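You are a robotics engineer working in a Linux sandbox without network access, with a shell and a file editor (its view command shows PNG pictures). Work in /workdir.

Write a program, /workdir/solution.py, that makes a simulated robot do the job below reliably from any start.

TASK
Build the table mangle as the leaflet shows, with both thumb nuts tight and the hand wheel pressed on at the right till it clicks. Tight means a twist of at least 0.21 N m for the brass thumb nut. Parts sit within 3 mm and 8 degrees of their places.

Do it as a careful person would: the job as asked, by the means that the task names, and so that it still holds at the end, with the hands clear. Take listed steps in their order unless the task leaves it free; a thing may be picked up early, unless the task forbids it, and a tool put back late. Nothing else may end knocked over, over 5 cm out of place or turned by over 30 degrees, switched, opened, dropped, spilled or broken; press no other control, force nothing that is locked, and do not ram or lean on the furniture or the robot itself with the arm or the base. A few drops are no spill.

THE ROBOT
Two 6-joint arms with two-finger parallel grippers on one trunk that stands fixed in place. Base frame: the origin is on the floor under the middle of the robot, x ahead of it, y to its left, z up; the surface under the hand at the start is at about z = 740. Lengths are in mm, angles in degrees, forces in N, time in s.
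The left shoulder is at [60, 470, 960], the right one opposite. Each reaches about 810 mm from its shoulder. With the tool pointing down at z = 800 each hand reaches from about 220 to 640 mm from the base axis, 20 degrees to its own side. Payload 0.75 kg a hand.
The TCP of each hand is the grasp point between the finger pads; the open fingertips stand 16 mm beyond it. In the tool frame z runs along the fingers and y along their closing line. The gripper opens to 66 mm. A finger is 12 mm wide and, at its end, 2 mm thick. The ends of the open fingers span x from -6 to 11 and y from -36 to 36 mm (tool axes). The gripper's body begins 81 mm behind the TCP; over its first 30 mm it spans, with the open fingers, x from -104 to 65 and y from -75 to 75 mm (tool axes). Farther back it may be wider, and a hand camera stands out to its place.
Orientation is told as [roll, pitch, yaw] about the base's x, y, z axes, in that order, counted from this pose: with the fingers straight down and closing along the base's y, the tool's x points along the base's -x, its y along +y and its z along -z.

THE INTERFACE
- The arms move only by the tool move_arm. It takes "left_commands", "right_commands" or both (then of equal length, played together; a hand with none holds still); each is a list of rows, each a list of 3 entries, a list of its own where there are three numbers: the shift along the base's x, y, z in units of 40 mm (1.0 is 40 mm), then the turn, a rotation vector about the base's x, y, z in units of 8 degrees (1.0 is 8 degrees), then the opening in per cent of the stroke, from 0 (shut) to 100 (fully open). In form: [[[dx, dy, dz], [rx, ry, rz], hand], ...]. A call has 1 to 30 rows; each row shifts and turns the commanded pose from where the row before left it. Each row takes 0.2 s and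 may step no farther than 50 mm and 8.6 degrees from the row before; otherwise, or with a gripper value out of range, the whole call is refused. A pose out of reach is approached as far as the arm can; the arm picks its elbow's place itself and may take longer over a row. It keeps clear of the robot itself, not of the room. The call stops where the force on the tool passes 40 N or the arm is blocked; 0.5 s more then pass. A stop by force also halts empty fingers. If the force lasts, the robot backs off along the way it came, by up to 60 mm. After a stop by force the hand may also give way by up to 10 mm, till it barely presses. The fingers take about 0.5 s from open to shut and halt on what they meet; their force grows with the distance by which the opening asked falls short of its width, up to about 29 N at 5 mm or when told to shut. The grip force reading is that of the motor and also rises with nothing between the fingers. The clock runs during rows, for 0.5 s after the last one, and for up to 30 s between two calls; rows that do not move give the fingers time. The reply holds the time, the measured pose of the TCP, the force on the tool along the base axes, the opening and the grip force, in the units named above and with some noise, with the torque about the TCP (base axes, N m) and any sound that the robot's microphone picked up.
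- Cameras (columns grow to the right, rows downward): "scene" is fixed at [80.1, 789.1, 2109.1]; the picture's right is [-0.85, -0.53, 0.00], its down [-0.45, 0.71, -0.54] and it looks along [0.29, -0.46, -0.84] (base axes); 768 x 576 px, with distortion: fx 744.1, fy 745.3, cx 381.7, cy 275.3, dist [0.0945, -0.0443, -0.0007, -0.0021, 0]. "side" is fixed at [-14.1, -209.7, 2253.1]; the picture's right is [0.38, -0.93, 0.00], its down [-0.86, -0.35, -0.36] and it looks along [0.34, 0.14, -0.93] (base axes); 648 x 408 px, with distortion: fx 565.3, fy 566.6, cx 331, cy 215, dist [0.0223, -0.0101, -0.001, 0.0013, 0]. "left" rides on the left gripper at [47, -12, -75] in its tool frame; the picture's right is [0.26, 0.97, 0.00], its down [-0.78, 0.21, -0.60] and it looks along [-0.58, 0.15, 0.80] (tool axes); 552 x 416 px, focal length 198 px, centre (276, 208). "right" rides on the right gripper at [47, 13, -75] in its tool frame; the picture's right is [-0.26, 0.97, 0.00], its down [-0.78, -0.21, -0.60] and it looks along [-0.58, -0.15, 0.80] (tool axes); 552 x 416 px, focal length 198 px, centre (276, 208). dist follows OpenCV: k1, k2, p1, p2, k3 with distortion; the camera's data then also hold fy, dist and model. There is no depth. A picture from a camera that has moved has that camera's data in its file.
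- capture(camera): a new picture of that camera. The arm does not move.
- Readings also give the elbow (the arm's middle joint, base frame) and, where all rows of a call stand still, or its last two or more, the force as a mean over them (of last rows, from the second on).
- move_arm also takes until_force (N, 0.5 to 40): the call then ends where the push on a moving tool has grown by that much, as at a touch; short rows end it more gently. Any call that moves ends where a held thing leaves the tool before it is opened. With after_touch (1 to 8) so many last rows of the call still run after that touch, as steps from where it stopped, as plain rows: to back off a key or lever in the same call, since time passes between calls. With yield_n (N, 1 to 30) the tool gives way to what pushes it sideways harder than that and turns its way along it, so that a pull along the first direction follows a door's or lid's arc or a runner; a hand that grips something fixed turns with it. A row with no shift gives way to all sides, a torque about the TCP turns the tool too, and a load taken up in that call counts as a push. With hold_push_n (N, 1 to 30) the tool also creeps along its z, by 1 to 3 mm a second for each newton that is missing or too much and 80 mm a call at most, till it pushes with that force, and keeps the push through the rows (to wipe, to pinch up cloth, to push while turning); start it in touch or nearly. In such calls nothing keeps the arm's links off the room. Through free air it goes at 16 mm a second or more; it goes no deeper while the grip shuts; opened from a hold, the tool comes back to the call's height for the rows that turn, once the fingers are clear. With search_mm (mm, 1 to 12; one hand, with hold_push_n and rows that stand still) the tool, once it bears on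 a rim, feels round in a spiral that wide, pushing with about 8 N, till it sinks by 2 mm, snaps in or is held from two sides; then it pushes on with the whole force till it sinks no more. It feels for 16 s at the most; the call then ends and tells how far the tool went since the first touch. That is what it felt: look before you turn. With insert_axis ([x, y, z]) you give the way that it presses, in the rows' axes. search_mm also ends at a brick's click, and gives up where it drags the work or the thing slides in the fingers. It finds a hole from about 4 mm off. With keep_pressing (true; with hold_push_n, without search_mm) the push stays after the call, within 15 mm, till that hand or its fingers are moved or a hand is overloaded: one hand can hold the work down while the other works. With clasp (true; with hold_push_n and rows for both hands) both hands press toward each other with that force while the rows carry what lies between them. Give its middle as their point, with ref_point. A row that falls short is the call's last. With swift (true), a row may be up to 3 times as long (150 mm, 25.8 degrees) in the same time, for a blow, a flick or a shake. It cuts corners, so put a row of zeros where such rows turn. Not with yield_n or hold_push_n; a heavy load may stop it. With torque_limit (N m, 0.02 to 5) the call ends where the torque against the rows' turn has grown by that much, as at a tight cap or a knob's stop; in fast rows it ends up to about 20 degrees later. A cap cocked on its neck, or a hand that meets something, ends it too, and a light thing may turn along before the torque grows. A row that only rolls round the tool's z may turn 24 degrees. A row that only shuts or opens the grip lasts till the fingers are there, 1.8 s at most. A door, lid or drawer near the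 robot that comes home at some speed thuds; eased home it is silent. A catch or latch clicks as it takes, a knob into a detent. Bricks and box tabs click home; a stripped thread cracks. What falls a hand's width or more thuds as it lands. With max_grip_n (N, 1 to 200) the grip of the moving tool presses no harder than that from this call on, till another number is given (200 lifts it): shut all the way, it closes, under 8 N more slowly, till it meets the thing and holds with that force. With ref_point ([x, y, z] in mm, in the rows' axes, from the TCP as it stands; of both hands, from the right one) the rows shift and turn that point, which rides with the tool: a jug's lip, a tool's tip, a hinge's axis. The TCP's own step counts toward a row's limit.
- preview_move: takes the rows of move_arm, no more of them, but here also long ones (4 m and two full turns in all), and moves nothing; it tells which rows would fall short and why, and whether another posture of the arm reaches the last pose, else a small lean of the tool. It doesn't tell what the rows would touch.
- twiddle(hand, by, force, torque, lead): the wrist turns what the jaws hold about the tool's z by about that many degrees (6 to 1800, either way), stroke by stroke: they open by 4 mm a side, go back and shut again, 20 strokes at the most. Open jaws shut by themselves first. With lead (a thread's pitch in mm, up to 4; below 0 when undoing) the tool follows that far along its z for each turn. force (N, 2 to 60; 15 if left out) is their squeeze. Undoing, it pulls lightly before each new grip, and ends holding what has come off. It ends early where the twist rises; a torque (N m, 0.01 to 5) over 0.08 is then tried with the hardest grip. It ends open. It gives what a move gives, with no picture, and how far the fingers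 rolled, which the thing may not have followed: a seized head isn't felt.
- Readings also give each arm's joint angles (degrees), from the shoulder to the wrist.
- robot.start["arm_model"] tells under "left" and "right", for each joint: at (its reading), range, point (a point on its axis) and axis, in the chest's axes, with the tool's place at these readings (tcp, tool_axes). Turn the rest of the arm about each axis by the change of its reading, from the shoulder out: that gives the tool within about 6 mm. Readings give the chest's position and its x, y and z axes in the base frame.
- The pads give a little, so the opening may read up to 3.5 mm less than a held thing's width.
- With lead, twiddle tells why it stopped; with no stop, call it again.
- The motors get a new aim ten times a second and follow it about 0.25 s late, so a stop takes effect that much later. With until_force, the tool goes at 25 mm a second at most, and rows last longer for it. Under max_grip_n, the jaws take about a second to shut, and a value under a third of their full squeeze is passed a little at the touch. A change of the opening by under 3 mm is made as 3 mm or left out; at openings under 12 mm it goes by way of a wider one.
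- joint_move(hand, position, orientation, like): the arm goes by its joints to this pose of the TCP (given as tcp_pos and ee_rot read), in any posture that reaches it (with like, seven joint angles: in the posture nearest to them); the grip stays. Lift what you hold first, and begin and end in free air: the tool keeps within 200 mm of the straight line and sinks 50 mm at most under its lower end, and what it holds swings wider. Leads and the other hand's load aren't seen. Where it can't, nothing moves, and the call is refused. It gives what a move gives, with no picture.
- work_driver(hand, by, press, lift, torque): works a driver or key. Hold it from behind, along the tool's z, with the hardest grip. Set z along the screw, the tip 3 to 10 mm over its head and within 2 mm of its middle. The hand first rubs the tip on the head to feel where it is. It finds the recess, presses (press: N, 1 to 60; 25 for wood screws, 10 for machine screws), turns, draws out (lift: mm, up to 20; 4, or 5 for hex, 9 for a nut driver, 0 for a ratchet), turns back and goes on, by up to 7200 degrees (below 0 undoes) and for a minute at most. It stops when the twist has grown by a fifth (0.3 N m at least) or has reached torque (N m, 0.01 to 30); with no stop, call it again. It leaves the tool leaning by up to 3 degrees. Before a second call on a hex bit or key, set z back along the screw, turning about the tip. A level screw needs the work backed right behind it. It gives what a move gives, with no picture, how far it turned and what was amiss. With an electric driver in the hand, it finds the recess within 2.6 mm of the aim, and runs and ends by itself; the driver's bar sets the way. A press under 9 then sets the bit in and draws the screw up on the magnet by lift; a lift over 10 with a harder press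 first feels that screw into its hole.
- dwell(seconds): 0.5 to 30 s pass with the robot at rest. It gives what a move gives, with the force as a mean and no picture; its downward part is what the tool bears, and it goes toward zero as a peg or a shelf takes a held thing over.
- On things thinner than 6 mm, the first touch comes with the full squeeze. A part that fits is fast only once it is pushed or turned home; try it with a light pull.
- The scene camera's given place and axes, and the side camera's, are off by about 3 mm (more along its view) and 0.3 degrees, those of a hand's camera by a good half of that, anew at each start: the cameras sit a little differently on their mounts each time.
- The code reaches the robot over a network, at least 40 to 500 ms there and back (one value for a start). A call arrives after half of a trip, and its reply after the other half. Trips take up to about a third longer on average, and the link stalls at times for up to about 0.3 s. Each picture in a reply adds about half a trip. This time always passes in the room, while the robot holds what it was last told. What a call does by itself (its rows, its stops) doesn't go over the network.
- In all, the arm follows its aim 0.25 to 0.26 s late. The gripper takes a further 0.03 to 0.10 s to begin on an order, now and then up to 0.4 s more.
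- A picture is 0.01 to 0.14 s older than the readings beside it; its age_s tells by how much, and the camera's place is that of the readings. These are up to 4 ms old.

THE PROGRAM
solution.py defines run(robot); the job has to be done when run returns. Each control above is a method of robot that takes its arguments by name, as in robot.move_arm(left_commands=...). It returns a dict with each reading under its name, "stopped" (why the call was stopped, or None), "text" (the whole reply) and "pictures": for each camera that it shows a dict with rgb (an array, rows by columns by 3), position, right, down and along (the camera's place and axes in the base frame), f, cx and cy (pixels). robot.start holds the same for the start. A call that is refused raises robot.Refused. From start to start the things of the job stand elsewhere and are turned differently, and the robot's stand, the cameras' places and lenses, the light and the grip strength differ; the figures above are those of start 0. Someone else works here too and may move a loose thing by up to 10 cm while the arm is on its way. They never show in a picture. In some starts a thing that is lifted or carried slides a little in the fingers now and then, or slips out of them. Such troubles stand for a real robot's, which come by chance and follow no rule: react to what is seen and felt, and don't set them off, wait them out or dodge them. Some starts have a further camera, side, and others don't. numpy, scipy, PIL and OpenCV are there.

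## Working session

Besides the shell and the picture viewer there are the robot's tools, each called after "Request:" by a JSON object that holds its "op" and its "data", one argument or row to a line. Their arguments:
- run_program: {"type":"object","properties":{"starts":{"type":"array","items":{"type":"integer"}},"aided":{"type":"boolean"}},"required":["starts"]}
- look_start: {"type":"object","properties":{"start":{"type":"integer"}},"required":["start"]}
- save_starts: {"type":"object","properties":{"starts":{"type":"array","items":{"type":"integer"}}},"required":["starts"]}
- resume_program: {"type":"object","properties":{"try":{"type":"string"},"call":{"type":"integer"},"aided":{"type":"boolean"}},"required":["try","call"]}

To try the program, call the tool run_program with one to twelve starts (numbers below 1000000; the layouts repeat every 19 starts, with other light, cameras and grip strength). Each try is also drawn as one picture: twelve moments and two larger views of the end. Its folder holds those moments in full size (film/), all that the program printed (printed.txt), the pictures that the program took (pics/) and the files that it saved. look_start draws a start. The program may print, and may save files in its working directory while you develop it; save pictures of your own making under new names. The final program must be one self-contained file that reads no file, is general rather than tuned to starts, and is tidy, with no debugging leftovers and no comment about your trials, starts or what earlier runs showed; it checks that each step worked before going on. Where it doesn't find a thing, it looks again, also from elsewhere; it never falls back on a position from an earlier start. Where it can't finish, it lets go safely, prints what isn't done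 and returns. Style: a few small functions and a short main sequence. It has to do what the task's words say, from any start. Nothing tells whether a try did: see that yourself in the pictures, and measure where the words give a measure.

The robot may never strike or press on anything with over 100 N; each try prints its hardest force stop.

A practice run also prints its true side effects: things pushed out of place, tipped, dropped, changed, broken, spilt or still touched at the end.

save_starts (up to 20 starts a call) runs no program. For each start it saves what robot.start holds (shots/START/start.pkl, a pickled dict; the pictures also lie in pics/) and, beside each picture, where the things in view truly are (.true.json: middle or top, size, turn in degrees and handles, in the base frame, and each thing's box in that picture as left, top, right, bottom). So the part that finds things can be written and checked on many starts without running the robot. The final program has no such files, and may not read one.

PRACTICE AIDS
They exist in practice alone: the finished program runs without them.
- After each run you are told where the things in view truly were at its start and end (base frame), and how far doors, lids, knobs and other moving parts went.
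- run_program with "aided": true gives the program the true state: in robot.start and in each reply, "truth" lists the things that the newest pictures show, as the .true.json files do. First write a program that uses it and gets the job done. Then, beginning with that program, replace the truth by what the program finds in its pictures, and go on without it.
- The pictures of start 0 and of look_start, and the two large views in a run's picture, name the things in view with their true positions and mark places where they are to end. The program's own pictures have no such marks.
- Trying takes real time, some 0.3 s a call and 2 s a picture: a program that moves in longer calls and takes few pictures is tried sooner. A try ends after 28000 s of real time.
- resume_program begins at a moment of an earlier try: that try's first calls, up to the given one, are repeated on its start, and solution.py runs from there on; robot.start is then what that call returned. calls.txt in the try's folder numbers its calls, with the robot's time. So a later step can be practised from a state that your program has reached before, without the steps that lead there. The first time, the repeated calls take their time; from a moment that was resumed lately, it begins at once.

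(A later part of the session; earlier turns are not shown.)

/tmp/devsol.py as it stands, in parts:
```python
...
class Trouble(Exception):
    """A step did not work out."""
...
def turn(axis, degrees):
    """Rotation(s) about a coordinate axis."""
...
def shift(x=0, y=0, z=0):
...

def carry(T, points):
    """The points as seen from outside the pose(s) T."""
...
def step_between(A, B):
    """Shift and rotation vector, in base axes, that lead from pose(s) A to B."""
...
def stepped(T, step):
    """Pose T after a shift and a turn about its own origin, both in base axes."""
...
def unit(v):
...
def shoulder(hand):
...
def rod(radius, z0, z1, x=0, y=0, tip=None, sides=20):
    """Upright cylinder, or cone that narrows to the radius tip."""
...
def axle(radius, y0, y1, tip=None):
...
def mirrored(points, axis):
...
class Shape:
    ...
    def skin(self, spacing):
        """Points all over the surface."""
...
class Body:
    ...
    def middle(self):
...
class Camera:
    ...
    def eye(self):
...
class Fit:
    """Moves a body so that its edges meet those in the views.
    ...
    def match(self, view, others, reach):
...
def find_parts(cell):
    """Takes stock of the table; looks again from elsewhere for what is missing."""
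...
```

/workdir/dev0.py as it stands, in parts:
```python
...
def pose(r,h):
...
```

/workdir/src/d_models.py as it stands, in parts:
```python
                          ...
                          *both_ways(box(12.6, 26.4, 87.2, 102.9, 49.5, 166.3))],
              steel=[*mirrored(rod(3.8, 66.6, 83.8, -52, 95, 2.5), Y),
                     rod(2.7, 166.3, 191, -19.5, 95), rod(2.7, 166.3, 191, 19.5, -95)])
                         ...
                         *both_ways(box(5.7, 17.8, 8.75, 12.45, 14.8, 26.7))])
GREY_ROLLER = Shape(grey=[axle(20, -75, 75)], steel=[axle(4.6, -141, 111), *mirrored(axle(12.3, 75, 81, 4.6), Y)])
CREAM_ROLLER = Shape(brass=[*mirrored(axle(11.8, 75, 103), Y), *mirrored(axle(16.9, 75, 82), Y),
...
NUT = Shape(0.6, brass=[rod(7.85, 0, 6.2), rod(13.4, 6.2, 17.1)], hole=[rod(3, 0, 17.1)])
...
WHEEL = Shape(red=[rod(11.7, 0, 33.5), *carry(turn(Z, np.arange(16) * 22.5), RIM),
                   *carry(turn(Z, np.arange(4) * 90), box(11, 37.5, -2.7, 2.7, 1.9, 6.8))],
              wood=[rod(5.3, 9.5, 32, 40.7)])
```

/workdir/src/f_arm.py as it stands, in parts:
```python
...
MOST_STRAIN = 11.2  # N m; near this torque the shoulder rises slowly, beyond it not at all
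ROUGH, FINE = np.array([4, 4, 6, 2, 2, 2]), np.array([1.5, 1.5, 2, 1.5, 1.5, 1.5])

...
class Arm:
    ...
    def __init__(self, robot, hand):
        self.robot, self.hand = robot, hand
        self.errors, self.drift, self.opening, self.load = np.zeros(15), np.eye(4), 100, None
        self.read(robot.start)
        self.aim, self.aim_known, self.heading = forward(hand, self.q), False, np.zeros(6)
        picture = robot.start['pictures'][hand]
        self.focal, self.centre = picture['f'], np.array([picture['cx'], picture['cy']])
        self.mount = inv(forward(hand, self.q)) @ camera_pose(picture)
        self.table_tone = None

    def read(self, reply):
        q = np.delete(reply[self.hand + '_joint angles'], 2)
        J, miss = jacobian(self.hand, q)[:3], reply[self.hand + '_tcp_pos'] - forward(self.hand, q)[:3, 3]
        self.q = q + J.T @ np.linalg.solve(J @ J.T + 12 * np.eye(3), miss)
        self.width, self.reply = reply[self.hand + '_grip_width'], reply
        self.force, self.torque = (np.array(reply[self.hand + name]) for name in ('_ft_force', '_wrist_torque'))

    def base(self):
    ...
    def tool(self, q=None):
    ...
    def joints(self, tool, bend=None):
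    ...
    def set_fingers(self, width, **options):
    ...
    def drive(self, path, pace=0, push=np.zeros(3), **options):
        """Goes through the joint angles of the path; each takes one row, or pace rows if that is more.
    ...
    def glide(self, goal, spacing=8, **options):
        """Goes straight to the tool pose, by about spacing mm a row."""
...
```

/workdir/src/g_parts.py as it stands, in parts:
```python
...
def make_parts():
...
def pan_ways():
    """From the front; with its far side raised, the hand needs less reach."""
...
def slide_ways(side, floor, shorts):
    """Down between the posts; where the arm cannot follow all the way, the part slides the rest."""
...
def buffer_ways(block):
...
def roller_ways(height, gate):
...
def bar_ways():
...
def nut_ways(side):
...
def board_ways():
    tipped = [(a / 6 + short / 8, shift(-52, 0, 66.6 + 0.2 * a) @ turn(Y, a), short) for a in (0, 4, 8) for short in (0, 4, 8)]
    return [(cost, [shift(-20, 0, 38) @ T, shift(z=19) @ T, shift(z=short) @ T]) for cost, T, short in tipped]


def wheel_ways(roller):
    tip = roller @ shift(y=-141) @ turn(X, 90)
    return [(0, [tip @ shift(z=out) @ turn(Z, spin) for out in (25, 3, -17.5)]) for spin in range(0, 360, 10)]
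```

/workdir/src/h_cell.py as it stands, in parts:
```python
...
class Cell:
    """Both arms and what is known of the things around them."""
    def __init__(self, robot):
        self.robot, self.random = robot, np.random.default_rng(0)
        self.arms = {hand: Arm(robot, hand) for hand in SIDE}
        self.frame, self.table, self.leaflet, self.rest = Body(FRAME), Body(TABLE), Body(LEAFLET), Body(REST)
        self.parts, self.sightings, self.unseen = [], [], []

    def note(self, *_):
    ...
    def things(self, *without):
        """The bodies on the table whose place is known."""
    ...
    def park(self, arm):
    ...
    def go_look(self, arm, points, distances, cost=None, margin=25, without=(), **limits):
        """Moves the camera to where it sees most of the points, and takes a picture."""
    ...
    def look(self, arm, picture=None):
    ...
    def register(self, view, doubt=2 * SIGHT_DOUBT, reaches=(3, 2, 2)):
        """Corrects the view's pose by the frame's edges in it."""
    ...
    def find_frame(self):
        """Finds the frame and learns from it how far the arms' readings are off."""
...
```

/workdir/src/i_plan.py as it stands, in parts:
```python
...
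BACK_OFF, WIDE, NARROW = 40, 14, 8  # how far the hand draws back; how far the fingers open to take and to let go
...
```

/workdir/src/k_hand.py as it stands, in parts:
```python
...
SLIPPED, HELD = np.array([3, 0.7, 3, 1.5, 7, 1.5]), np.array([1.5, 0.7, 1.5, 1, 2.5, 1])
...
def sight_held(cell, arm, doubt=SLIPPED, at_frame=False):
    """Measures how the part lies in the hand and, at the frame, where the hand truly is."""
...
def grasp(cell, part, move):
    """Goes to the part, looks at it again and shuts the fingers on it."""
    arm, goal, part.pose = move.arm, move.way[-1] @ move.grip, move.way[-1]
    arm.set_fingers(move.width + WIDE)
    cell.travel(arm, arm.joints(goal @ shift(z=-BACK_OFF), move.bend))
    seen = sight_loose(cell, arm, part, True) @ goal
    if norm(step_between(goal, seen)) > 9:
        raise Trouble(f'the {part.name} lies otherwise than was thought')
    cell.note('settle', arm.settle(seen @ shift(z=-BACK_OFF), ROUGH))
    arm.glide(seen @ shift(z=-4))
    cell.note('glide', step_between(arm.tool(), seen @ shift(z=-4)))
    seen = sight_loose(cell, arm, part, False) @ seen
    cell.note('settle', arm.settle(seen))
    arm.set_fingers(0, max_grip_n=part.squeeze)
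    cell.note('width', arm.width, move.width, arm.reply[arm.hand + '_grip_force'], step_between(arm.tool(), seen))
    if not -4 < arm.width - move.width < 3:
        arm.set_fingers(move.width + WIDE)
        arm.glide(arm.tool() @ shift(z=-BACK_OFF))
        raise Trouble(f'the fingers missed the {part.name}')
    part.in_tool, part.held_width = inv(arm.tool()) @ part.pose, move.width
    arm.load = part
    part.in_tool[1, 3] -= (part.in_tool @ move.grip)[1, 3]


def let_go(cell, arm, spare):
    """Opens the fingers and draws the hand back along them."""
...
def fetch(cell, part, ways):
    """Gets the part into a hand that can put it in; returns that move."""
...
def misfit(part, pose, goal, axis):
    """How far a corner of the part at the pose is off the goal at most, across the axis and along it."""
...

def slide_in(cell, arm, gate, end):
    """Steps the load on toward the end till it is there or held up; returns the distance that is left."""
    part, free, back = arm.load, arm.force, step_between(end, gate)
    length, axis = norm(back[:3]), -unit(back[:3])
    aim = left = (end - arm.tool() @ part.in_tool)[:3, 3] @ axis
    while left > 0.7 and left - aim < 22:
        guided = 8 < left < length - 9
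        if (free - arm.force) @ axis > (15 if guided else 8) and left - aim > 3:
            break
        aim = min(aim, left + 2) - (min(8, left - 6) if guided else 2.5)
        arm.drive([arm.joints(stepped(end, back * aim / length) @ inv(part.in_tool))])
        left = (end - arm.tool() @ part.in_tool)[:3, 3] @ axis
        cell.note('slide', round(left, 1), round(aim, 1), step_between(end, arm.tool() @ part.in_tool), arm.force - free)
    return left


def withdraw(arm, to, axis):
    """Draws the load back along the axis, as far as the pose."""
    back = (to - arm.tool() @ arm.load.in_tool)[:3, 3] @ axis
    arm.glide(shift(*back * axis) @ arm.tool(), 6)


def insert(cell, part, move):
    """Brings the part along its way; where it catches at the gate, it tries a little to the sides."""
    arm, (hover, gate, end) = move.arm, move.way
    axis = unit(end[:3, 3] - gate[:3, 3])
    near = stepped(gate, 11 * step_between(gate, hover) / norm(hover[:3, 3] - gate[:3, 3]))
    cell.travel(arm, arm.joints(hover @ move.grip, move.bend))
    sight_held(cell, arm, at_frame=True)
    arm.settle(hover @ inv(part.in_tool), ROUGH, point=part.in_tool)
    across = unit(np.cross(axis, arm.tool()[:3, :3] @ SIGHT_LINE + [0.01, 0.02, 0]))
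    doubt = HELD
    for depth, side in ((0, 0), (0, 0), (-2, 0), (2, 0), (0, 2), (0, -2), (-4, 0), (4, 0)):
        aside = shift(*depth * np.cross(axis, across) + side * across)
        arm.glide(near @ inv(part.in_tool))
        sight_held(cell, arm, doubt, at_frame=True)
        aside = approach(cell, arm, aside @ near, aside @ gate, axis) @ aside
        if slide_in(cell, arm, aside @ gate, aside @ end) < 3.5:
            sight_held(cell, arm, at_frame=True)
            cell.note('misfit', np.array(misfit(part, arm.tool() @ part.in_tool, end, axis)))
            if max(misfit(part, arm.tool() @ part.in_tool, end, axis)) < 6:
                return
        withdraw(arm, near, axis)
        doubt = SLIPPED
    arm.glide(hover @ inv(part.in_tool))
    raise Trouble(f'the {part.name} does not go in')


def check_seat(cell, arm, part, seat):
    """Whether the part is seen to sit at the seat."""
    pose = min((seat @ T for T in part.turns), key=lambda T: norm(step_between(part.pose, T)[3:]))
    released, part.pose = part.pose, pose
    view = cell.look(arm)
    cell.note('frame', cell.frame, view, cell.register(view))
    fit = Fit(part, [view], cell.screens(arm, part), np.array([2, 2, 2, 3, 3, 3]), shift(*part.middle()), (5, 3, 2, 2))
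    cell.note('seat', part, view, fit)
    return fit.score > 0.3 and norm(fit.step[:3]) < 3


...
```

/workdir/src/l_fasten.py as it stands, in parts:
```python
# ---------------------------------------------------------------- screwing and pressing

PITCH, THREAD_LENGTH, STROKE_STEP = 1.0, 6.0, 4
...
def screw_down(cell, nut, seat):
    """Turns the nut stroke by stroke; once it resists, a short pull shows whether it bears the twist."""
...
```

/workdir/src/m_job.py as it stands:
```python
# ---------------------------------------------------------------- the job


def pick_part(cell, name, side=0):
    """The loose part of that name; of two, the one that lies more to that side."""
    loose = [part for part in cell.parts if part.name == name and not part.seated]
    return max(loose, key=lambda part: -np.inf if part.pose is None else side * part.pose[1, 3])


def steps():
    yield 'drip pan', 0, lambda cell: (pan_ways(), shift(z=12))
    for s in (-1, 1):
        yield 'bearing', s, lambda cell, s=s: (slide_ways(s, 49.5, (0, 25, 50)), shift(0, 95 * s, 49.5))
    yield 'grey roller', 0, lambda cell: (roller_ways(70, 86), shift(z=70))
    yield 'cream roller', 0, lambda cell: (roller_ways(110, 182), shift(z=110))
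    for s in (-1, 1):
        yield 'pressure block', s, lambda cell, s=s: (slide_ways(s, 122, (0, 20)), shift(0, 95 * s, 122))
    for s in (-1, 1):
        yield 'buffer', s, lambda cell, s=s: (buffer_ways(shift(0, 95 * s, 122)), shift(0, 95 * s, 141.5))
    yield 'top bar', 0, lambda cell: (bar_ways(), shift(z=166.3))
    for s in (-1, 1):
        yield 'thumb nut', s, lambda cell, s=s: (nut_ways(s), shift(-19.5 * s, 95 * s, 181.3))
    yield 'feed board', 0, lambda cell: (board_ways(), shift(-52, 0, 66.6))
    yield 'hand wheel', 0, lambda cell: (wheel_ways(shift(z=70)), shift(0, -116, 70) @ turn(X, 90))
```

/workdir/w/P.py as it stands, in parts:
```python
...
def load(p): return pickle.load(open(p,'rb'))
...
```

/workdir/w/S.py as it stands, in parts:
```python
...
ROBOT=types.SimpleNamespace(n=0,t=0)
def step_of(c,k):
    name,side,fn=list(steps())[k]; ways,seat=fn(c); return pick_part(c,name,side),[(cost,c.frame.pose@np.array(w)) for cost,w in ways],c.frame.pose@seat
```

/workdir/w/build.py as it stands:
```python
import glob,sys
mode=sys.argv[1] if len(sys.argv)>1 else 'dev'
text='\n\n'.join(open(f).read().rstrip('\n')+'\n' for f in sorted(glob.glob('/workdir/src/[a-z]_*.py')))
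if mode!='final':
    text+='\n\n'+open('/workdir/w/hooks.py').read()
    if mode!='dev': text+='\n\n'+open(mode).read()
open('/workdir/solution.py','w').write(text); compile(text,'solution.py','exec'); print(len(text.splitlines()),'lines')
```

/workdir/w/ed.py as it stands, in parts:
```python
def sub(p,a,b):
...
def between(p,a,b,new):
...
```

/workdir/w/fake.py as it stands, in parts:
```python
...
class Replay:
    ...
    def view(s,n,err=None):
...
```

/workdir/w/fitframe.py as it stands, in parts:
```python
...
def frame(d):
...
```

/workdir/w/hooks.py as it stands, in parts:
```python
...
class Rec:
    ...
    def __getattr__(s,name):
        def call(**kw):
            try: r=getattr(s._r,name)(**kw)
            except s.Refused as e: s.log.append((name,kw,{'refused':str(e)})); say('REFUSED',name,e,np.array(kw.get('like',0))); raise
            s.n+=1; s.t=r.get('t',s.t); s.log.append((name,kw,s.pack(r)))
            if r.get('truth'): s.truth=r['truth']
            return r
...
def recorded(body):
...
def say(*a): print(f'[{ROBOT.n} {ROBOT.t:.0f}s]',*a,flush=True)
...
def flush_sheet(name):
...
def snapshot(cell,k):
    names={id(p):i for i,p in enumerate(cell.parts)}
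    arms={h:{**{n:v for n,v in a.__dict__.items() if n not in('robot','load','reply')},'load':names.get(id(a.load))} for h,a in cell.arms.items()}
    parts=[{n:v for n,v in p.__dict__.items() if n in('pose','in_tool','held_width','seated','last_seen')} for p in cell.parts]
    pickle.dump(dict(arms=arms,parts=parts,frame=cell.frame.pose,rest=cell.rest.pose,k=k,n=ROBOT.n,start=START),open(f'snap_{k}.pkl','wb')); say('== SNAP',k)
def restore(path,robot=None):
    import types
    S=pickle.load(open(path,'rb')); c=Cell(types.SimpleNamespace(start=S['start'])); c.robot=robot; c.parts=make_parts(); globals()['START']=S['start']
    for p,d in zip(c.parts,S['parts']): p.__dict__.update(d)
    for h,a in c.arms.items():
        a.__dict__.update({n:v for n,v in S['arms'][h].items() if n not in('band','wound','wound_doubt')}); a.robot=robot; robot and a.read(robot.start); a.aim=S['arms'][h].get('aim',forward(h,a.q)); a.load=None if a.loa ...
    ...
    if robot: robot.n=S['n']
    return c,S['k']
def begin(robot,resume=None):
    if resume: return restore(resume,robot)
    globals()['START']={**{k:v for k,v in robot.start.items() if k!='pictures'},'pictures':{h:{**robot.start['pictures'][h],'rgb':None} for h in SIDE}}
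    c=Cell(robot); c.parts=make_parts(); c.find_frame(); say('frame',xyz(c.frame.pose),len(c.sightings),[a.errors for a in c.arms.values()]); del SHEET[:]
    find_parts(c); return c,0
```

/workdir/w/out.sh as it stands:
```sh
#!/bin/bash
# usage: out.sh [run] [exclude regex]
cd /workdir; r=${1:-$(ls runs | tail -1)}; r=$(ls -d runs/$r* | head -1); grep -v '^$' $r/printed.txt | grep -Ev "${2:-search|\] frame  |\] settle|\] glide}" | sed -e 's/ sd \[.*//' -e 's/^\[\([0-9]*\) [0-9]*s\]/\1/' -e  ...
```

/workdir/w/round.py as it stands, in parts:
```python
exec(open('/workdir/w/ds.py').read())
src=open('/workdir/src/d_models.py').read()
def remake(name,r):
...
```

```bash
cd /workdir && w/out.sh 039 'XXXX' 200
```

```text
1408 take:r c0.7 w23 t24 az-13^ L17 z-2
1417 loose hand wheel right 0.74 437 [-0. 0. 0.2 0.1 -0.1 0. ]
1418 settle [-1.1 0. -2.1 -0. 0.2 0.3]
1419 glide [-0.1 -0.4 -0.2 0.1 0.1 -0.2]
1420 loose hand wheel right 0.74 328 [ 0.2 -0.4 -0.1 0. 0.1 -0.3]
1421 settle [ 0.2 -0.2 -0.6 -0.3 -0. 0.1]
1422 width 23.5 23.4 33.5 [-0.6 -0.5 -0.3 -0.4 0. 0.2]
1424 held hand wheel right 0.76 339 [ 0.2 0.5 0.1 0. -0.3 0. ]
1424 put:r c1.2 w23 t75 az71v L4 z69
1425 REFUSED joint_move it found no way there; nothing moved [ 29.6 46.5 0. 71.9 -45.3 8.6 -60.2]
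1431 held hand wheel right 0.75 325 [ 0.3 -0.1 -0.1 0. 0. 0. ]
1431 frame right 0.64 79 [ 0.4 0.1 -1.3 0. 0.1 -0.1]
1433 held hand wheel right 0.72 319 [-0.3 -0.1 0.1 -0.1 0.1 -0. ]
1433 frame right 0.59 70 [ 0.2 0.4 -1. 0. -0.1 -0. ]
1433 [ 28.8 60.7 68.1 -67.2 -43.9 -3. ] [[ 0.9 -0. 0.4 -2.7]
 [-0. -1. -0. 0.5]
 [ 0.4 0. -0.9 26. ]
 [ 0. 0. 0. 1. ]] [[ 0.7 -0.6 0.3 583.3]
 [ -0.4 0. 0.9 -31.3]
 [ -0.6 -0.8 -0.3 813. ]
 [ 0. 0. 0. 1. ]]
1437 approach [ 0.1 -0.5 -0.3 -0.2 0. -0.1] [0. 0. 0.]
1438 0 0 [ 0.3 0.6 0.3 -0.1 0.1 -0.1] [0.4 0.8 0.7] [-0. 0. 0.] stops so far: 2
1439 0 0 [ 0.3 0.6 0.3 -0.1 0.1 -0.1] [-0.2 0.1 0.3] [ 0. -0. 0.] stops so far: 2
1440 1.5 0 [-2.5 4.2 0.1 -0. 0. 0.3] [ 1.2 -1. -0.2] [-0.1 0.1 -0.1] stops so far: 2
1441 1.5 0 [-1. 5.9 0.4 0.1 -0.4 0.4] [ 1.3 -1. 0.5] [0. 0. 0.] stops so far: 2
1442 1.5 0 [-0.4 7.1 0.2 -0.1 -0.1 0.3] [ 1.2 -0.8 0.4] [ 0. 0. -0.] stops so far: 2
1443 1.5 0 [-0.3 9.3 0.6 -0.1 -0.2 -0. ] [ 1.6 -0.4 1.2] [0. 0. 0.] stops so far: 2
1444 1.5 0 [-0.6 11.6 0.3 0.1 -0.2 0. ] [ 1.4 -1.2 1. ] [ 0. -0. 0.1] stops so far: 2
1445 1.5 0 [-0.4 13.7 0.2 0.1 -0.3 -0.1] [ 1.2 -1.1 1.4] [-0. -0. 0.] stops so far: 2
1446 1.5 0 [-0.4 15.8 0.1 0.1 -0.2 -0.1] [ 0.7 -0.3 0.5] [0.1 0. 0.1] stops so far: 2
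1447 1.5 0 [-0.4 17.5 0.2 0.1 -0.2 -0.1] [ 1.7 -0.5 0.4] [ 0. -0. 0.] stops so far: 2
1448 1.5 0 [ 0. 19.3 -0.2 0. 0.1 0. ] [-0.4 -2.2 1.3] [ 0.1 -0. 0. ] stops so far: 2
1449 1.5 0 [ 0.7 19.5 0. -0.1 -0.1 0.1] [ 0.8 -3.4 1. ] [0.1 0. 0.1] stops so far: 2
1449 == SNAP 20
1450 3.0 0 [ 0.7 19.7 0.1 -0. -0.1 0. ] [-2.5 -5.8 1.5] [0. 0. 0.1] stops so far: 2
1451 4.5 0 [ 0.8 20. -0.1 -0.1 0. -0.1] [-3.7 -8.8 3.5] [-0. 0. 0.1] stops so far: 2
1452 6.0 0 [ 0.5 20.5 0. -0.1 -0.4 -0. ] [-2.7 -9.2 0.1] [-0.1 0. -0. ] stops so far: 2
1453 6.0 0 [ 0.6 20.6 -0.1 -0.1 -0.2 -0. ] [ -5.3 -11.8 3.2] [0. 0. 0.] stops so far: 2
1454 7.5 0 [ 0.8 21. -0. -0.1 -0.2 0.1] [ -5.9 -12.6 3.5] [-0.1 0. -0.1] stops so far: 2
1455 9.0 0 [ 0.8 21.6 -0.4 -0.2 -0.2 -0.1] [ -2.1 -12.6 2.2] [-0.1 0. -0. ] stops so far: 2
1456 9.0 0 [ 0.7 21.7 -0.3 -0.1 -0.2 -0. ] [ -2.1 -13.6 2.3] [-0.1 0. -0.1] stops so far: 2
1457 10.5 0 [ 0.6 21.7 -0.3 -0.1 -0.1 0. ] [ -0.6 -13.9 2.1] [-0.1 -0. -0. ] stops so far: 2
1458 12.0 0 [ 0.8 21.9 -0.4 -0.2 0.1 -0. ] [ -4.2 -16.8 3.9] [-0.1 0. 0.1] stops so far: 2
1459 13.5 0 [ 0.8 22.3 -0.5 -0.1 -0.2 0.1] [ -4. -18. 2.9] [-0.2 0. -0.1] stops so far: 2
1460 13.5 0 [ 0.7 22.3 -0.5 -0.1 -0. 0.1] [ 0.7 -17.6 3.3] [-0.1 -0. -0.1] stops so far: 2
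1461 15.0 0.5638297872340426 [ 0.8 22.9 -0.4 -0.3 -0.5 0.1] [ -1.1 -16.1 -3.3] [-0.1 0.1 0. ] stops so far: 2
1462 15.0 0.5638297872340426 [ 0.9 23. -0.4 -0.2 -0.1 -0. ] [ -1.5 -17.4 0.8] [-0.1 -0. -0.1] stops so far: 2
1463 16.5 2.2553191489361706 [ 0.9 23.3 -0.3 -0.1 -0.1 -0. ] [ -5.1 -18.6 1.1] [-0.2 0.1 -0.1] stops so far: 2
1464 18.0 3.946808510638298 [ 0.9 23.9 -0. -0.2 -0.2 0. ] [ -2.1 -17.7 -3.7] [-0.2 0.1 0.1] stops so far: 2
1465 18.0 3.946808510638298 [ 0.8 24.3 -0.2 -0. -0. -0.1] [ -5.6 -18.3 -0.5] [-0.1 0. 0.1] stops so far: 2
1466 18.0 3.946808510638298 [ 0.9 24.9 -0.5 -0.3 -0.3 -0.1] [ -6.2 -21.2 -2.9] [-0.2 0.1 0.1] stops so far: 2
1467 18.0 3.946808510638298 [ 1. 25.1 -0.5 -0.1 -0.3 0.1] [ -7.4 -24.3 1.3] [-0.2 0.1 -0.1] stops so far: 2
1468 19.5 5.638297872340426 [ 1.2 25.3 -0.6 -0.1 -0.1 -0.1] [ -1.9 -18.3 -1.4] [-0.1 0. 0.2] stops so far: 2
1469 21.0 7.329787234042554 [ 1.1 25.2 -0.5 -0.1 -0.1 -0.1] [ -4.1 -20. -0.2] [-0.1 0. 0. ] stops so far: 2
1470 22.5 9.021276595744682 [ 0.4 26.2 -0.2 -0.3 0. 0.1] [ -6.1 -21.3 -5.9] [-0.1 0.1 0. ] stops so far: 2
1471 22.5 9.021276595744682 [ 0.7 26.3 -0.6 -0.2 0. 0.2] [-15.1 -31.9 1.4] [-0.2 0.1 -0.1] stops so far: 2
1472 24.0 10.712765957446809 [ 0.7 26.3 -0.6 -0.2 -0.2 0.3] [-12.6 -28.2 -2.4] [-0.1 0.1 0. ] stops so far: 2
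1473 25.5 12.404255319148938 [ 0.8 26.4 -0.6 -0.2 -0.2 0.1] [-12.7 -28.5 1.3] [-0.1 0. 0.3] stops so far: 2
1474 27.0 14.095744680851064 [ 0.8 26.4 -0.6 -0.2 -0.2 0.1] [-15.8 -29.9 1.8] [-0.2 0.1 0.2] stops so far: 2
1474 == SNAP 21
1475 held hand wheel right 0.72 306 [ 0.9 0.4 -3.6 0.3 -0.3 0.2]
1475 frame right 0.49 67 [ 0.3 -0. 0.6 -0. 0.1 0.1]
1475 [ 0.5 22.2 -0.1 0.3 -0.1 -0. ]
cpu 6 calls 1475
```

```bash
cd /workdir && cat > w/cur.py <<'EOF'
def job(robot):
    c,k=begin(robot,'/workdir/runs/039_start20/snap_21.pkl')
    arm=c.arms['right']; part=arm.load; (hover,gate,end),lead,free,depth=load_('/workdir/runs/039_start20/way.pkl')
    axis=unit(end[:3,3]-gate[:3,3])
    try:
        depth=step_between(gate,arm.tool()@part.in_tool)[1]
        for push in (15,8,3,0,-1.5,-3,-4.5,-6,-7.5,-9,-10.5,-12,-13.5,-15):
            goal=shift(*(depth-1)*axis)@gate
            arm.drive([arm.joints(goal@inv(part.in_tool))],push=push*axis); s=step_between(gate,arm.tool()@part.in_tool)
            say(push,s,arm.force-free,arm.torque,arm.reply['text'].split('\n')[-1])
            depth=s[1]
            if depth<18: break
        v=sight_held(c,arm,SLIPPED,at_frame=True); say(step_between(gate,arm.tool()@part.in_tool))
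    finally: flush_sheet('w')
load_=lambda p:pickle.load(open(p,'rb'))
run=recorded(job)
EOF
python w/build.py w/cur.py; python - <<'EOF'
import pickle,re
for name,kw,r in pickle.load(open('/workdir/runs/039_start20/log.pkl','rb')):
    for line in r.get('text','').split('\n'):
        if not re.match(r'(t:|left_|right_|chest|right joints|left joints|stops so|taken)',line): print(name,line)
EOF
tail -5 runs/039_start20/calls.txt | cut -c1-300
```

```text
1733 lines
joint_move 
move_arm heard: snap
1471 1997.4 s move_arm
1472 1998.2 s move_arm
1473 1999.0 s move_arm
1474 1999.8 s move_arm
1475 1999.8 s capture
```

Request:
{"op": "resume_program", "data": {
  "try": "039_start20",
  "call": 1474
}}

```text
start 20: the program ran to its end; ended at 2014 s after 15 calls; force stops 0; side effects: mangle wheel is still touched; picture: runs/040_start20/film.png
truly, at the start (base frame, mm): drip pan middle [412.0, -161.0, 752.0], turned -107.0 degrees; wooden bearing middle [413.0, 309.0, 753.0], turned -79.0 degrees; pressure block middle [469.0, 88.0, 754.0], turned -125.0 degrees; rubber buffer middle [412.0, 21.0, 752.0], turned -70.0 degrees; wooden bearing middle [423.0, 239.0, 753.0], turned -70.0 degrees; pressure block middle [463.0, 170.0, 754.0], turned -108.0 degrees; rubber buffer middle [471.0, -40.0, 752.0], turned -72.0 degrees; grey roller middle [694.0, 465.0, 768.0], turned -152.0 degrees; cream roller middle [612.0, 438.0, 768.0], turned 28.0 degrees; top bar middle [491.0, 451.0, 753.0], turned -91.0 degrees; feed board middle [385.0, 477.0, 746.0], turned -81.0 degrees; brass thumb nut middle [562.0, -89.0, 748.0], turned -70.0 degrees; brass thumb nut middle [502.0, -142.0, 748.0], turned -125.0 degrees; hand wheel middle [596.0, -208.0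, 757.0], turned -103.0 degrees
truly, at the end (base frame, mm): drip pan middle [591.0, 147.0, 764.0], turned -90.0 degrees; wooden bearing middle [590.0, 244.0, 803.0], turned -90.0 degrees; pressure block middle [590.0, 54.0, 876.0], turned -90.0 degrees; wooden bearing middle [590.0, 54.0, 803.0], turned -90.0 degrees; pressure block middle [590.0, 244.0, 876.0], turned 90.0 degrees; rubber buffer middle [591.0, 54.0, 894.0], turned -45.0 degrees; grey roller middle [590.0, 135.0, 810.0], turned 0.0 degrees; cream roller middle [589.0, 149.0, 850.0], turned 0.0 degrees; top bar middle [589.0, 151.0, 920.0], turned -90.0 degrees; feed board middle [538.0, 149.0, 814.0], turned -90.0 degrees; brass thumb nut middle [570.0, 245.0, 924.0], turned 36.0 degrees; brass thumb nut middle [609.0, 55.0, 924.0], turned -94.0 degrees; hand wheel middle [589.0, 8.0, 810.0], turned 180.0 degrees; mangle leaflet middle [811.0, -235.0, 873.0], turned -92.0 degrees
```

```bash
cd /workdir && w/out.sh 040 'XXXX' 200
```

```text
1475 15 [-0. 26. -0.5 -0. -0.1 -0. ] [ 9.5 -10.4 -4.2] [ 0. -0.1 -0.3] stops so far: 2
1476 8 [-0.4 25.6 -0.2 -0. 0.3 -0.1] [11.1 2. -6.7] [ 0. 0.1 -0.2] stops so far: 2
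1477 3 [-0.5 25.4 -0.2 0. 0.2 -0. ] [ 8.1 3.3 -4.4] [-0. 0. -0.2] stops so far: 2
1478 0 [-0.5 25.4 -0.3 0.1 -0.1 0. ] [ 9.2 5.4 -1.4] [ 0. -0. -0.1] stops so far: 2
1479 -1.5 [-0.7 25.2 -0.1 0.1 0.1 0. ] [ 7.5 6.5 -3.8] [ 0. -0. -0.1] stops so far: 2
1480 -3 [-0.8 24.9 -0.1 0. 0.1 0.2] [ 5.1 5.7 -0.2] [ 0.2 0. -0.1] stops so far: 2
1481 -4.5 [-0.3 23.8 0.1 -0.1 0. 0. ] [ 7.8 8.4 -4. ] [0.1 0. 0.2] stops so far: 2
1482 -6 [-0.7 23.3 0.1 0.1 0.1 0.1] [ 9.1 12.8 -4. ] [-0. 0. -0.1] stops so far: 2
1483 -7.5 [-0.7 23.2 0.1 0.2 -0.1 0.1] [ 8.8 14.4 -1.3] [-0.1 0.1 0. ] stops so far: 2
1484 -9 [-0.9 22.8 -0. 0.2 0.6 0.1] [ 6.7 12.7 -3.3] [ 0.2 0. -0.1] stops so far: 2
1485 -10.5 [-0.7 22.1 0.2 0. -0.2 0. ] [ 8.1 16.5 -3.9] [ 0. -0. 0.1] stops so far: 2
1486 -12 [-0.8 22. 0.1 0.3 -0.2 0.2] [ 3.7 12. 1.6] [ 0. -0. 0.1] stops so far: 2
1487 -13.5 [-0.7 21.8 0.3 0.1 -0. 0.1] [ 8.9 21.9 -4.2] [0.2 0. 0.1] stops so far: 2
1488 -15 [-0.9 21.7 0.2 -0.1 0.1 0.1] [ 5.5 18.9 -3.8] [0.1 0.1 0. ] stops so far: 2
1489 held hand wheel right 0.68 291 [ 1. 0.5 -3.1 0.8 0.1 -0.2]
1489 frame right 0.49 68 [ 0.1 -0.1 0.3 0. -0. -0.1]
1489 [-1.4 18.2 0.3 0.3 -0.3 -0.4]
cpu 3 calls 1489
```

```bash
cd /workdir && python - <<'EOF'
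import pickle,re
n=1408
for name,kw,r in pickle.load(open('/workdir/runs/039_start20/log.pkl','rb'))[1:]:
    if 'refused' in r: continue
    n+=1
    if 'heard' in r.get('text',''): print(n,r['text'],r.get('heard'))
EOF
```

```text
1470 t: 1996.6
left_tcp_pos: [390.0, 469.8, 1199.4]
left_ee_rot: [0.1, -14.7, 0.0]
left_ft_force: [1.6, 0.1, 1.7]
left_wrist_torque: [0.01, -0.06, 0.01]
left_grip_width: 56.0
left_grip_force: 0.1
left_joint angles: [0.1, -9.8, 0.0, 74.7, -0.1, 100.4, 0.1]
left_elbow: [68.1, 470.1, 1266.0]
right_tcp_pos: [586.9, 0.1, 819.3]
right_ee_rot: [-72.2, -38.0, 149.0]
right_ft_force: [-9.9, -23.1, -6.1]
right_wrist_torque: [-0.13, 0.11, 0.04]
right_grip_width: 23.2
right_grip_force: 33.3
right_joint angles: [32.0, 64.2, 0.0, 60.1, -69.0, -40.0, 1.9]
right_elbow: [310.9, -312.9, 1036.9]
right joints allow a turn about the tool's z of: [170.0, -170.0]
chest position: [-0.1, -0.5, 960.0]
chest axes: [[1.0, 0.0, 0.0001], [0.0, 1.0, 0.0005], [-0.0001, -0.0005, 1.0]]
heard: snap
stops so far: 2 snap
```

```bash
cd /workdir
for r in 026 028 032 033; do w/out.sh $r 'XXX' | grep -E ' (held|seat|loose) ' | awk '{n=$2" "$3; for(i=3;i<=NF;i++) if($i=="left"||$i=="right"){print n,$(i+1); break}}' ; done | sort | awk '{k=$1" "$2; a[k]=a[k]" "$3} END{for(k in a) print k":"a[k]}' | sort; cat w/pl.py
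```

```text
held buffer: 0.71 0.72 0.75 0.78 0.78 0.79 0.80 0.80
held cream: 0.28 0.35 0.39 0.40 0.54 0.63 0.74 0.74 0.76 0.77 0.78 0.79 0.79 0.79 0.79 0.79 0.79 0.80 0.89
held feed: 0.72 0.73 0.76 0.77 0.77 0.79 0.79 0.83 0.91
held grey: 0.73 0.78 0.80 0.81 0.82 0.83 0.84 0.86
held pressure: 0.59 0.59 0.60 0.61 0.61 0.64 0.64 0.64 0.65 0.70 0.70 0.70 0.71 0.73
held thumb: 0.55 0.57 0.60 0.60 0.63 0.67 0.68 0.69 0.70 0.73
held top: 0.61 0.65 0.70 0.70
loose buffer: 0.75 0.75 0.76 0.80 0.82 0.83 0.83 0.85 0.86 0.87 0.88 0.88
loose cream: 0.85 0.87
loose feed: 0.61 0.73 0.88 0.90
loose grey: 0.82 0.84
loose pressure: 0.03 0.72 0.74 0.76 0.80
loose thumb: 0.61 0.62 0.73 0.74 0.75 0.77
loose top: 0.59 0.73
seat buffer: 0.74 0.84
seat cream: 0.76
seat feed: 0.77
seat grey: 0.79
seat pressure: 0.72 0.74
seat thumb: 0.61 0.69 0.69 0.70
seat top: 0.61
exec(open('/workdir/w/P.py').read())
L=load('/workdir/w/layouts.pkl'); t=time.time(); PARTS=make_parts(); print('make',time.time()-t,[(p.name,len(p.grips)) for p in PARTS[:10]])
def setup(s):
    st=load(f'/workdir/shots/{s}/start.pkl'); c=Cell(types.SimpleNamespace(start=st))
    c.frame.pose=c.table.pose=shift(*{5:(640,100),15:(640,100),1:(590,150)}.get(s,(590,100)),740)
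    for a in c.arms.values(): a.q=PARKED.copy()
    c.parts=PARTS
    for p in PARTS: p.pose=None; p.seated=False
    for t in L[s]:
        b=true_body(t); p=[p for p in PARTS if p.shape is b.shape and p.pose is None][0]; p.pose=b.pose
        if b.shape is CREAM_ROLLER: c.rest.pose=b.pose@shift(42.2,0,-28)
    c.unseen=[Body(LEAFLET_ZONE,c.frame.pose)]; return c
def steps(c):
    F=c.frame.pose; I=np.eye(4)
    S=[('drip pan',pan_ways(),shift(z=10))]+[('bearing',slide_ways(s,49,(0,25,50)),shift(0,95*s,49)) for s in(-1,1)]+[('grey roller',roller_ways(68,84),shift(z=68)),('cream roller',roller_ways(108,182),shift(z=108))]
    S+=[('pressure block',slide_ways(s,120,(0,20)),shift(0,95*s,120)) for s in(-1,1)]+[('buffer',buffer_ways(shift(0,95*s,120)),shift(0,95*s,139)) for s in(-1,1)]
    S+=[('top bar',bar_ways(),shift(z=166))]+[('thumb nut',nut_ways(s),shift(-19.5*s,95*s,174)) for s in(-1,1)]+[('feed board',board_ways(),shift(-52,0,66)),('hand wheel',wheel_ways(shift(z=68)),shift(0,-116,68)@turn(X,90))]
    return [(n,[(k,F@np.array(w)) for k,w in ways],F@seat) for n,ways,seat in S]
def desc(o,seat=None):
    T=o.way[-1]@o.grip; q=o.arm.joints(o.way@o.grip,o.bend)
    return f"{o.kind}:{o.arm.hand[0]} c{o.cost:.1f} w{o.width:.0f} t{np.degrees(np.arccos(-T[2,2])):.0f} az{np.degrees(np.arctan2(T[1,2],T[0,2])):.0f}{'v^'[int(T[2,0]>0)]} L{leeway(q).min():.0f}"+(f' s{o.way[-1][2,3]-seat[2,3]:.0f}' if o.kind=='put' and seat is not None else '')+(' >'+desc(o.taker) if o.taker else '')
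if __name__=='__main__':
  only=os.environ.get('ONLY')
  for s in map(int,sys.argv[1:]):
    c=setup(s); print('== layout',s)
    for name,ways,seat in steps(c):
        t=time.time(); ps=[p for p in c.parts if p.name==name and not p.seated]; p=min(ps,key=lambda p:p.pose[1,3])
        if not only or name.split()[-1] in only.split(','):
            try: txt=' | '.join(desc(m,seat) for m in route(c,p,ways))
            except Trouble as e: txt='--------'
            print(f'{name:15s}{time.time()-t:4.1f}s',txt,flush=True)
        p.pose=seat; p.seated=True
```

```bash
cd /workdir && python - <<'EOF'
exec(open('/workdir/w/ed.py').read())
sub('d_models.py',"steel=[axle(4.6, -141, 111), *mirrored(axle(12.3, 75, 81, 4.6), Y)])","steel=[axle(4.9, -137, 111), axle(3.5, -141, -137, 4.9),\n                                                      *mirrored(axle(12.3, 75, 81, 4.9), Y)])")
sub('d_models.py',"*mirrored(rod(3.8, 66.6, 83.8, -52, 95, 2.5), Y)","*mirrored(rod(3.85, 66.6, 80.4, -52, 95), Y), *mirrored(rod(3.85, 80.4, 83.8, -52, 95, 2.6), Y)")
sub('f_arm.py',"self.errors, self.drift, self.opening, self.load = np.zeros(15), np.eye(4), 100, None","self.errors, self.drift, self.opening, self.load, self.heard = np.zeros(15), np.eye(4), 100, None, ''")
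sub('f_arm.py',"        self.width, self.reply = reply[self.hand + '_grip_width'], reply\n","        self.width, self.reply = reply[self.hand + '_grip_width'], reply\n        self.heard += str(reply.get('heard', ''))\n")
between('k_hand.py','def slide_in','def withdraw','''def slide_in(cell, arm, gate, end):
    """Steps the load on toward the end till it is there or held up; returns whether it got there."""
    part, free, back = arm.load, arm.force, step_between(end, gate)
    length, axis = norm(back[:3]), -unit(back[:3])
    aim = left = (end - arm.tool() @ part.in_tool)[:3, 3] @ axis
    while left > 0.7 and left - aim < 22:
        guided = 8 < left < length - 9
        if (free - arm.force) @ axis > (15 if guided else 8) and left - aim > 3:
            break
        aim = min(aim, left + 2) - (min(8, left - 6) if guided else 2.5)
        arm.drive([arm.joints(stepped(end, back * aim / length) @ inv(part.in_tool))])
        left = (end - arm.tool() @ part.in_tool)[:3, 3] @ axis
        cell.note('slide', round(left, 1), round(aim, 1), step_between(end, arm.tool() @ part.in_tool), arm.force - free)
    if left > 3.5:
        return False
    sight_held(cell, arm, at_frame=True)
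    cell.note('misfit', np.array(misfit(part, arm.tool() @ part.in_tool, end, axis)))
    return max(misfit(part, arm.tool() @ part.in_tool, end, axis)) < 6


def pushing(arm, force):
    """A level force with that component; what the waist cannot give of it comes from stretching the arm."""
    out = (arm.tool()[:3, 3] - shoulder(arm.hand)) * [1, 1, 0]
    excess = abs(np.cross(out, force)[2]) / 1000 / MOST_WAIST_TORQUE
    return force if excess < 1 else (force + out * (excess - 1) * (force @ force) / (out @ force)) / excess


def press_on(cell, arm, gate, end):
    """Steps the load on, pushing ever harder where it is held up; returns whether it snapped in."""
    part, axis = arm.load, unit(end[:3, 3] - gate[:3, 3])
    arm.heard, depth, aim, push = '', 0, 0, 0
    for _ in range(90):
        aim = (depth if push else max(aim, depth)) + 1.3
        try:
            arm.drive([arm.joints(shift(*aim * axis) @ gate @ inv(part.in_tool))], push=pushing(arm, push * axis))
        except Stopped:
            push = min(push, 15)
        off = (arm.tool() @ part.in_tool - gate)[:3, 3]
        cell.note('press', push, round(aim, 1), off, arm.force, arm.heard)
        if arm.heard or depth < 12 and (push > 7 or norm(np.cross(off, axis)) > 3.5):
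            break
        if off @ axis < aim - (0.9 if push else 2.5):
            push = push + 1.5 if push < 31 else 15
        depth = max(depth, off @ axis)
    arm.drive([arm.q])
    return 'snap' in arm.heard


''')
between('k_hand.py','        if slide_in(cell, arm, aside','        withdraw(arm, near, axis)','''        if (press_on if part.shape is WHEEL else slide_in)(cell, arm, aside @ gate, aside @ end):
            return
''')
sub('f_arm.py',"ROUGH, FINE =","MOST_WAIST_TORQUE = 7.7\nROUGH, FINE =")
between('k_hand.py','def check_seat',None,'''def fit_seated(cell, view, part, seat):
    """Whether the view shows the part at the seat."""
    part.pose = min((seat @ T for T in part.turns), key=lambda T: norm(step_between(part.pose, T)[3:]))
    cell.note('frame', cell.frame, view, cell.register(view))
    screens = cell.screens(cell.arms[view.hand], part)
    fit = Fit(part, [view], screens, np.array([1.5, 1.5, 2.5, 3, 3, 3]), shift(*part.middle()), (5, 3, 2, 2))
    cell.note('seat', part, view, fit)
    return fit.score > 0.4 * part.clearness and norm(fit.step[:3]) < 3.5 and norm(fit.step[3:]) < 8


def is_seated(cell, arm, part, seat):
    """Looks whether the part sits at the seat; if it does not seem so, again from elsewhere."""
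    if fit_seated(cell, cell.look(arm), part, seat):
        return True
    points = carry(part.pose, part.shape.skin(5 + part.shape.radius / 10))
    views = (cell.go_look(arm, points, (130, 200), flattest=15, steepest=55) for _ in range(2))
    return any(fit_seated(cell, view, part, seat) for view in views)


def recover(cell):
    """Takes note of a load that is no longer between the fingers."""
    for arm in cell.arms.values():
        part = arm.load
        if part:
            arm.set_fingers(0)
            if arm.width < max(part.held_width - 5, 1.2):
                print(f'the {part.name} slipped out of the fingers')
                cell.things()
                part.last_seen, part.pose, arm.load = part.middle(), None, None


def mount(cell, part, ways, seat):
    """Puts the part in its seat, whatever goes wrong on the way."""
    for _ in range(6):
        try:
            move = fetch(cell, part, ways)
            insert(cell, part, move)
            let_go(cell, move.arm, NARROW)
            part.seated = is_seated(cell, move.arm, part, seat)
            if part.seated:
                return
            part.last_seen, part.pose = part.middle(), None
            raise Trouble(f'the {part.name} does not sit right')
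        except Trouble as trouble:
            print(trouble)
            recover(cell)
    raise Trouble(f'the {part.name} is not in its place')
''')
sub('l_fasten.py',"    arm.glide(arm.tool() @ shift(z=-BACK_OFF))\n    return arm\n","""    arm.glide(arm.tool() @ shift(z=-BACK_OFF))
    if not (tight and is_seated(cell, arm, nut, seat)):
        raise Trouble(f'the {nut.name} did not come tight')
""")
sub('l_fasten.py',"screwing and pressing","screwing")
sub('g_parts.py',"""def wheel_ways(roller):
    tip = roller @ shift(y=-141) @ turn(X, 90)
    return [(0, [tip @ shift(z=out) @ turn(Z, spin) for out in (25, 3, -17.5)]) for spin in range(0, 360, 10)]""","""def wheel_ways(seat):
    return [(0, [seat @ shift(z=out) @ turn(Z, spin) for out in (42, 21, 0)]) for spin in range(0, 360, 10)]""")
sub('g_parts.py',"shift(-52, 0, 66.6 + 0.2 * a)","shift(-52, 0, 67.6 + 0.2 * a)")
open('/workdir/src/m_job.py','w').write('''# ---------------------------------------------------------------- the job

Step = collections.namedtuple('Step', 'name side ways seat')


def steps():
    """The leaflet's steps, with ways and seats in the frame's axes."""
    sides, wheel = (-1, 1), shift(0, -123.5, 69.4) @ turn(X, 90)
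    return [Step('drip pan', 0, pan_ways(), shift(z=12)),
            *[Step('bearing', s, slide_ways(s, 49.5, (0, 25, 50)), shift(0, 95 * s, 49.5)) for s in sides],
            Step('grey roller', 0, roller_ways(69.5, 86), shift(z=69.5)),
            Step('cream roller', 0, roller_ways(109.7, 182), shift(z=109.7)),
            *[Step('pressure block', s, slide_ways(s, 122, (0, 20)), shift(0, 95 * s, 122)) for s in sides],
            *[Step('buffer', s, buffer_ways(shift(0, 95 * s, 122)), shift(0, 95 * s, 141.5)) for s in sides],
            Step('top bar', 0, bar_ways(), shift(z=166.3)),
            *[Step('thumb nut', s, nut_ways(s), shift(-19.5 * s, 95 * s, 181.3)) for s in sides],
            Step('feed board', 0, board_ways(), shift(-52, 0, 68)),
            Step('hand wheel', 0, wheel_ways(wheel), wheel)]


def pick_part(cell, step):
    """The loose part for the step; of two, the one that lies more to the step's side."""
    loose = [part for part in cell.parts if part.name == step.name and not part.seated]
    return max(loose, key=lambda part: -np.inf if part.pose is None else step.side * part.pose[1, 3])


def carry_out(cell, step):
    part, seat = pick_part(cell, step), cell.frame.pose @ step.seat
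    mount(cell, part, [(cost, cell.frame.pose @ np.array(way)) for cost, way in step.ways], seat)
    if part.shape is NUT:
        screw_down(cell, part, seat @ shift(z=-THREAD_LENGTH))


def clear_hands(cell):
    """Lays down what a hand still holds and takes both arms away from the table."""
    for arm in cell.arms.values():
        try:
            cell.park(arm)
        except Trouble as trouble:
            print(trouble)


def run(robot):
    cell, to_do = Cell(robot), steps()
    try:
        cell.find_frame()
        find_parts(cell)
        while to_do:
            carry_out(cell, to_do[0])
            to_do.pop(0)
    except Trouble as trouble:
        print(f'{trouble}; not done:', ', '.join(step.name for step in to_do))
    clear_hands(cell)
''')
sub('h_cell.py',"self.parts, self.sightings, self.unseen = [], [], []","self.parts, self.sightings, self.unseen = make_parts(), [], []")
open('/workdir/w/job.py','w').write('''def job(robot):
    c,k0=begin(robot,RESUME); FIX(c)
    for k,step in enumerate(steps()):
        if k<k0 or k in SKIP: continue
        snapshot(c,k)
        if k>LAST: return
        say('=====',k,step.name,step.side)
        try: carry_out(c,step)
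        except Trouble as t:
            say('FAILED',t); snapshot(c,100+k); return
        finally: flush_sheet(str(k))
    clear_hands(c); say('ALL DONE')
RESUME=None; LAST=99; SKIP=[]; FIX=lambda c:None
run=recorded(job)
''')
s=open('/workdir/w/hooks.py').read()
s=s.replace("c.robot=robot; c.parts=make_parts();","c.robot=robot;").replace("c=Cell(robot); c.parts=make_parts();","c=Cell(robot);")
s=s.replace("            if r.get('truth')","            if r.get('heard') or r.get('stopped'): say('EVENT',r.get('heard'),r.get('stopped'))\n            if r.get('truth')")
s=s.replace("'seated','last_seen')","'seated','last_seen','turns_done')")
open('/workdir/w/hooks.py','w').write(s)
s=open('/workdir/w/S.py').read()
s=s[:s.index('def step_of')]+'''def step_of(c,k):
    s=steps()[k]; return pick_part(c,s),[(cost,c.frame.pose@np.array(w)) for cost,w in s.ways],c.frame.pose@s.seat
'''
open('/workdir/w/S.py','w').write(s)
s=open('/workdir/w/pl.py').read()
i,j=s.index('def steps(c)'),s.index('def desc')
s=s[:i]+'''def all_steps(c):
    F=c.frame.pose; return [(s.name,[(k,F@np.array(w)) for k,w in s.ways],F@s.seat) for s in steps()]
'''+s[j:].replace('in steps(c)','in all_steps(c)')
open('/workdir/w/pl.py','w').write(s)
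EOF
w/go.sh "RESUME='/workdir/runs/033_start20/snap_13.pkl'"; python - <<'EOF'
import pickle
L=pickle.load(open('/workdir/w/layouts.pkl','rb'))
import numpy as np
for s in range(19):
    g=[t for t in L[s] if t['name']=='grey roller'][0]; c=[t for t in L[s] if t['name']=='cream roller'][0]
    print(s,g['centre'],g['yaw'],c['centre'],c['yaw'],round(np.hypot(g['centre'][0]-60,g['centre'][1]-470)),round(np.hypot(c['centre'][0]-60,c['centre'][1]-470)))
EOF
```

```text
1818 lines
0 [734.0, 416.0, 768.0] 153.0 [665.0, 467.0, 768.0] -27.0 676 605
1 [694.0, 465.0, 768.0] -152.0 [612.0, 438.0, 768.0] 28.0 634 553
2 [688.0, 433.0, 768.0] 163.0 [612.0, 472.0, 768.0] -17.0 629 552
3 [672.0, 431.0, 768.0] -166.0 [586.0, 424.0, 768.0] 14.0 613 528
4 [727.0, 426.0, 768.0] 174.0 [644.0, 449.0, 768.0] -6.0 668 584
5 [706.0, 375.0, 768.0] -172.0 [620.0, 378.0, 768.0] 8.0 653 568
6 [775.0, 299.0, 768.0] -152.0 [694.0, 271.0, 768.0] 28.0 735 664
7 [782.0, 300.0, 768.0] 159.0 [708.0, 343.0, 768.0] -21.0 742 660
8 [672.0, 455.0, 768.0] -163.0 [587.0, 444.0, 768.0] 17.0 612 528
9 [680.0, 407.0, 768.0] -161.0 [595.0, 393.0, 768.0] 19.0 623 541
10 [649.0, 373.0, 768.0] 177.0 [565.0, 391.0, 768.0] -3.0 597 511
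11 [698.0, 359.0, 768.0] 159.0 [624.0, 402.0, 768.0] -21.0 648 568
12 [710.0, 393.0, 768.0] 146.0 [647.0, 452.0, 768.0] -34.0 655 587
13 [679.0, 392.0, 768.0] -168.0 [593.0, 388.0, 768.0] 12.0 624 539
14 [759.0, 393.0, 768.0] 170.0 [678.0, 422.0, 768.0] -10.0 703 620
15 [740.0, 360.0, 768.0] 150.0 [673.0, 414.0, 768.0] -30.0 689 616
16 [756.0, 435.0, 768.0] -163.0 [671.0, 424.0, 768.0] 17.0 697 613
17 [676.0, 410.0, 768.0] -168.0 [590.0, 406.0, 768.0] 12.0 619 534
18 [719.0, 390.0, 768.0] 172.0 [637.0, 415.0, 768.0] -8.0 664 580
```

Request:
{"op": "resume_program", "data": {
  "try": "033_start20",
  "call": 1408
}}

```text
start 20: the program ran to its end; ended at 2011 s after 77 calls; force stops 0; side effects: none; picture: runs/041_start20/film.png
truly, at the start (base frame, mm): drip pan middle [412.0, -161.0, 752.0], turned -107.0 degrees; wooden bearing middle [413.0, 309.0, 753.0], turned -79.0 degrees; pressure block middle [469.0, 88.0, 754.0], turned -125.0 degrees; rubber buffer middle [412.0, 21.0, 752.0], turned -70.0 degrees; wooden bearing middle [423.0, 239.0, 753.0], turned -70.0 degrees; pressure block middle [463.0, 170.0, 754.0], turned -108.0 degrees; rubber buffer middle [471.0, -40.0, 752.0], turned -72.0 degrees; grey roller middle [694.0, 465.0, 768.0], turned -152.0 degrees; cream roller middle [612.0, 438.0, 768.0], turned 28.0 degrees; top bar middle [491.0, 451.0, 753.0], turned -91.0 degrees; feed board middle [385.0, 477.0, 746.0], turned -81.0 degrees; brass thumb nut middle [562.0, -89.0, 748.0], turned -70.0 degrees; brass thumb nut middle [502.0, -142.0, 748.0], turned -125.0 degrees; hand wheel middle [596.0, -208.0, 757.0], turned -103.0 degrees
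truly, at the end (base frame, mm): drip pan middle [591.0, 147.0, 764.0], turned -90.0 degrees; wooden bearing middle [590.0, 246.0, 803.0], turned -90.0 degrees; pressure block middle [590.0, 55.0, 876.0], turned -90.0 degrees; wooden bearing middle [590.0, 56.0, 803.0], turned -90.0 degrees; pressure block middle [590.0, 245.0, 876.0], turned 90.0 degrees; grey roller middle [591.0, 137.0, 810.0], turned 0.0 degrees; cream roller middle [589.0, 151.0, 850.0], turned 0.0 degrees; top bar middle [589.0, 151.0, 920.0], turned -90.0 degrees; feed board middle [538.0, 149.0, 814.0], turned -90.0 degrees; brass thumb nut middle [570.0, 245.0, 924.0], turned 36.0 degrees; brass thumb nut middle [609.0, 55.0, 924.0], turned -94.0 degrees; hand wheel middle [591.0, 11.0, 810.0], turned -180.0 degrees
```

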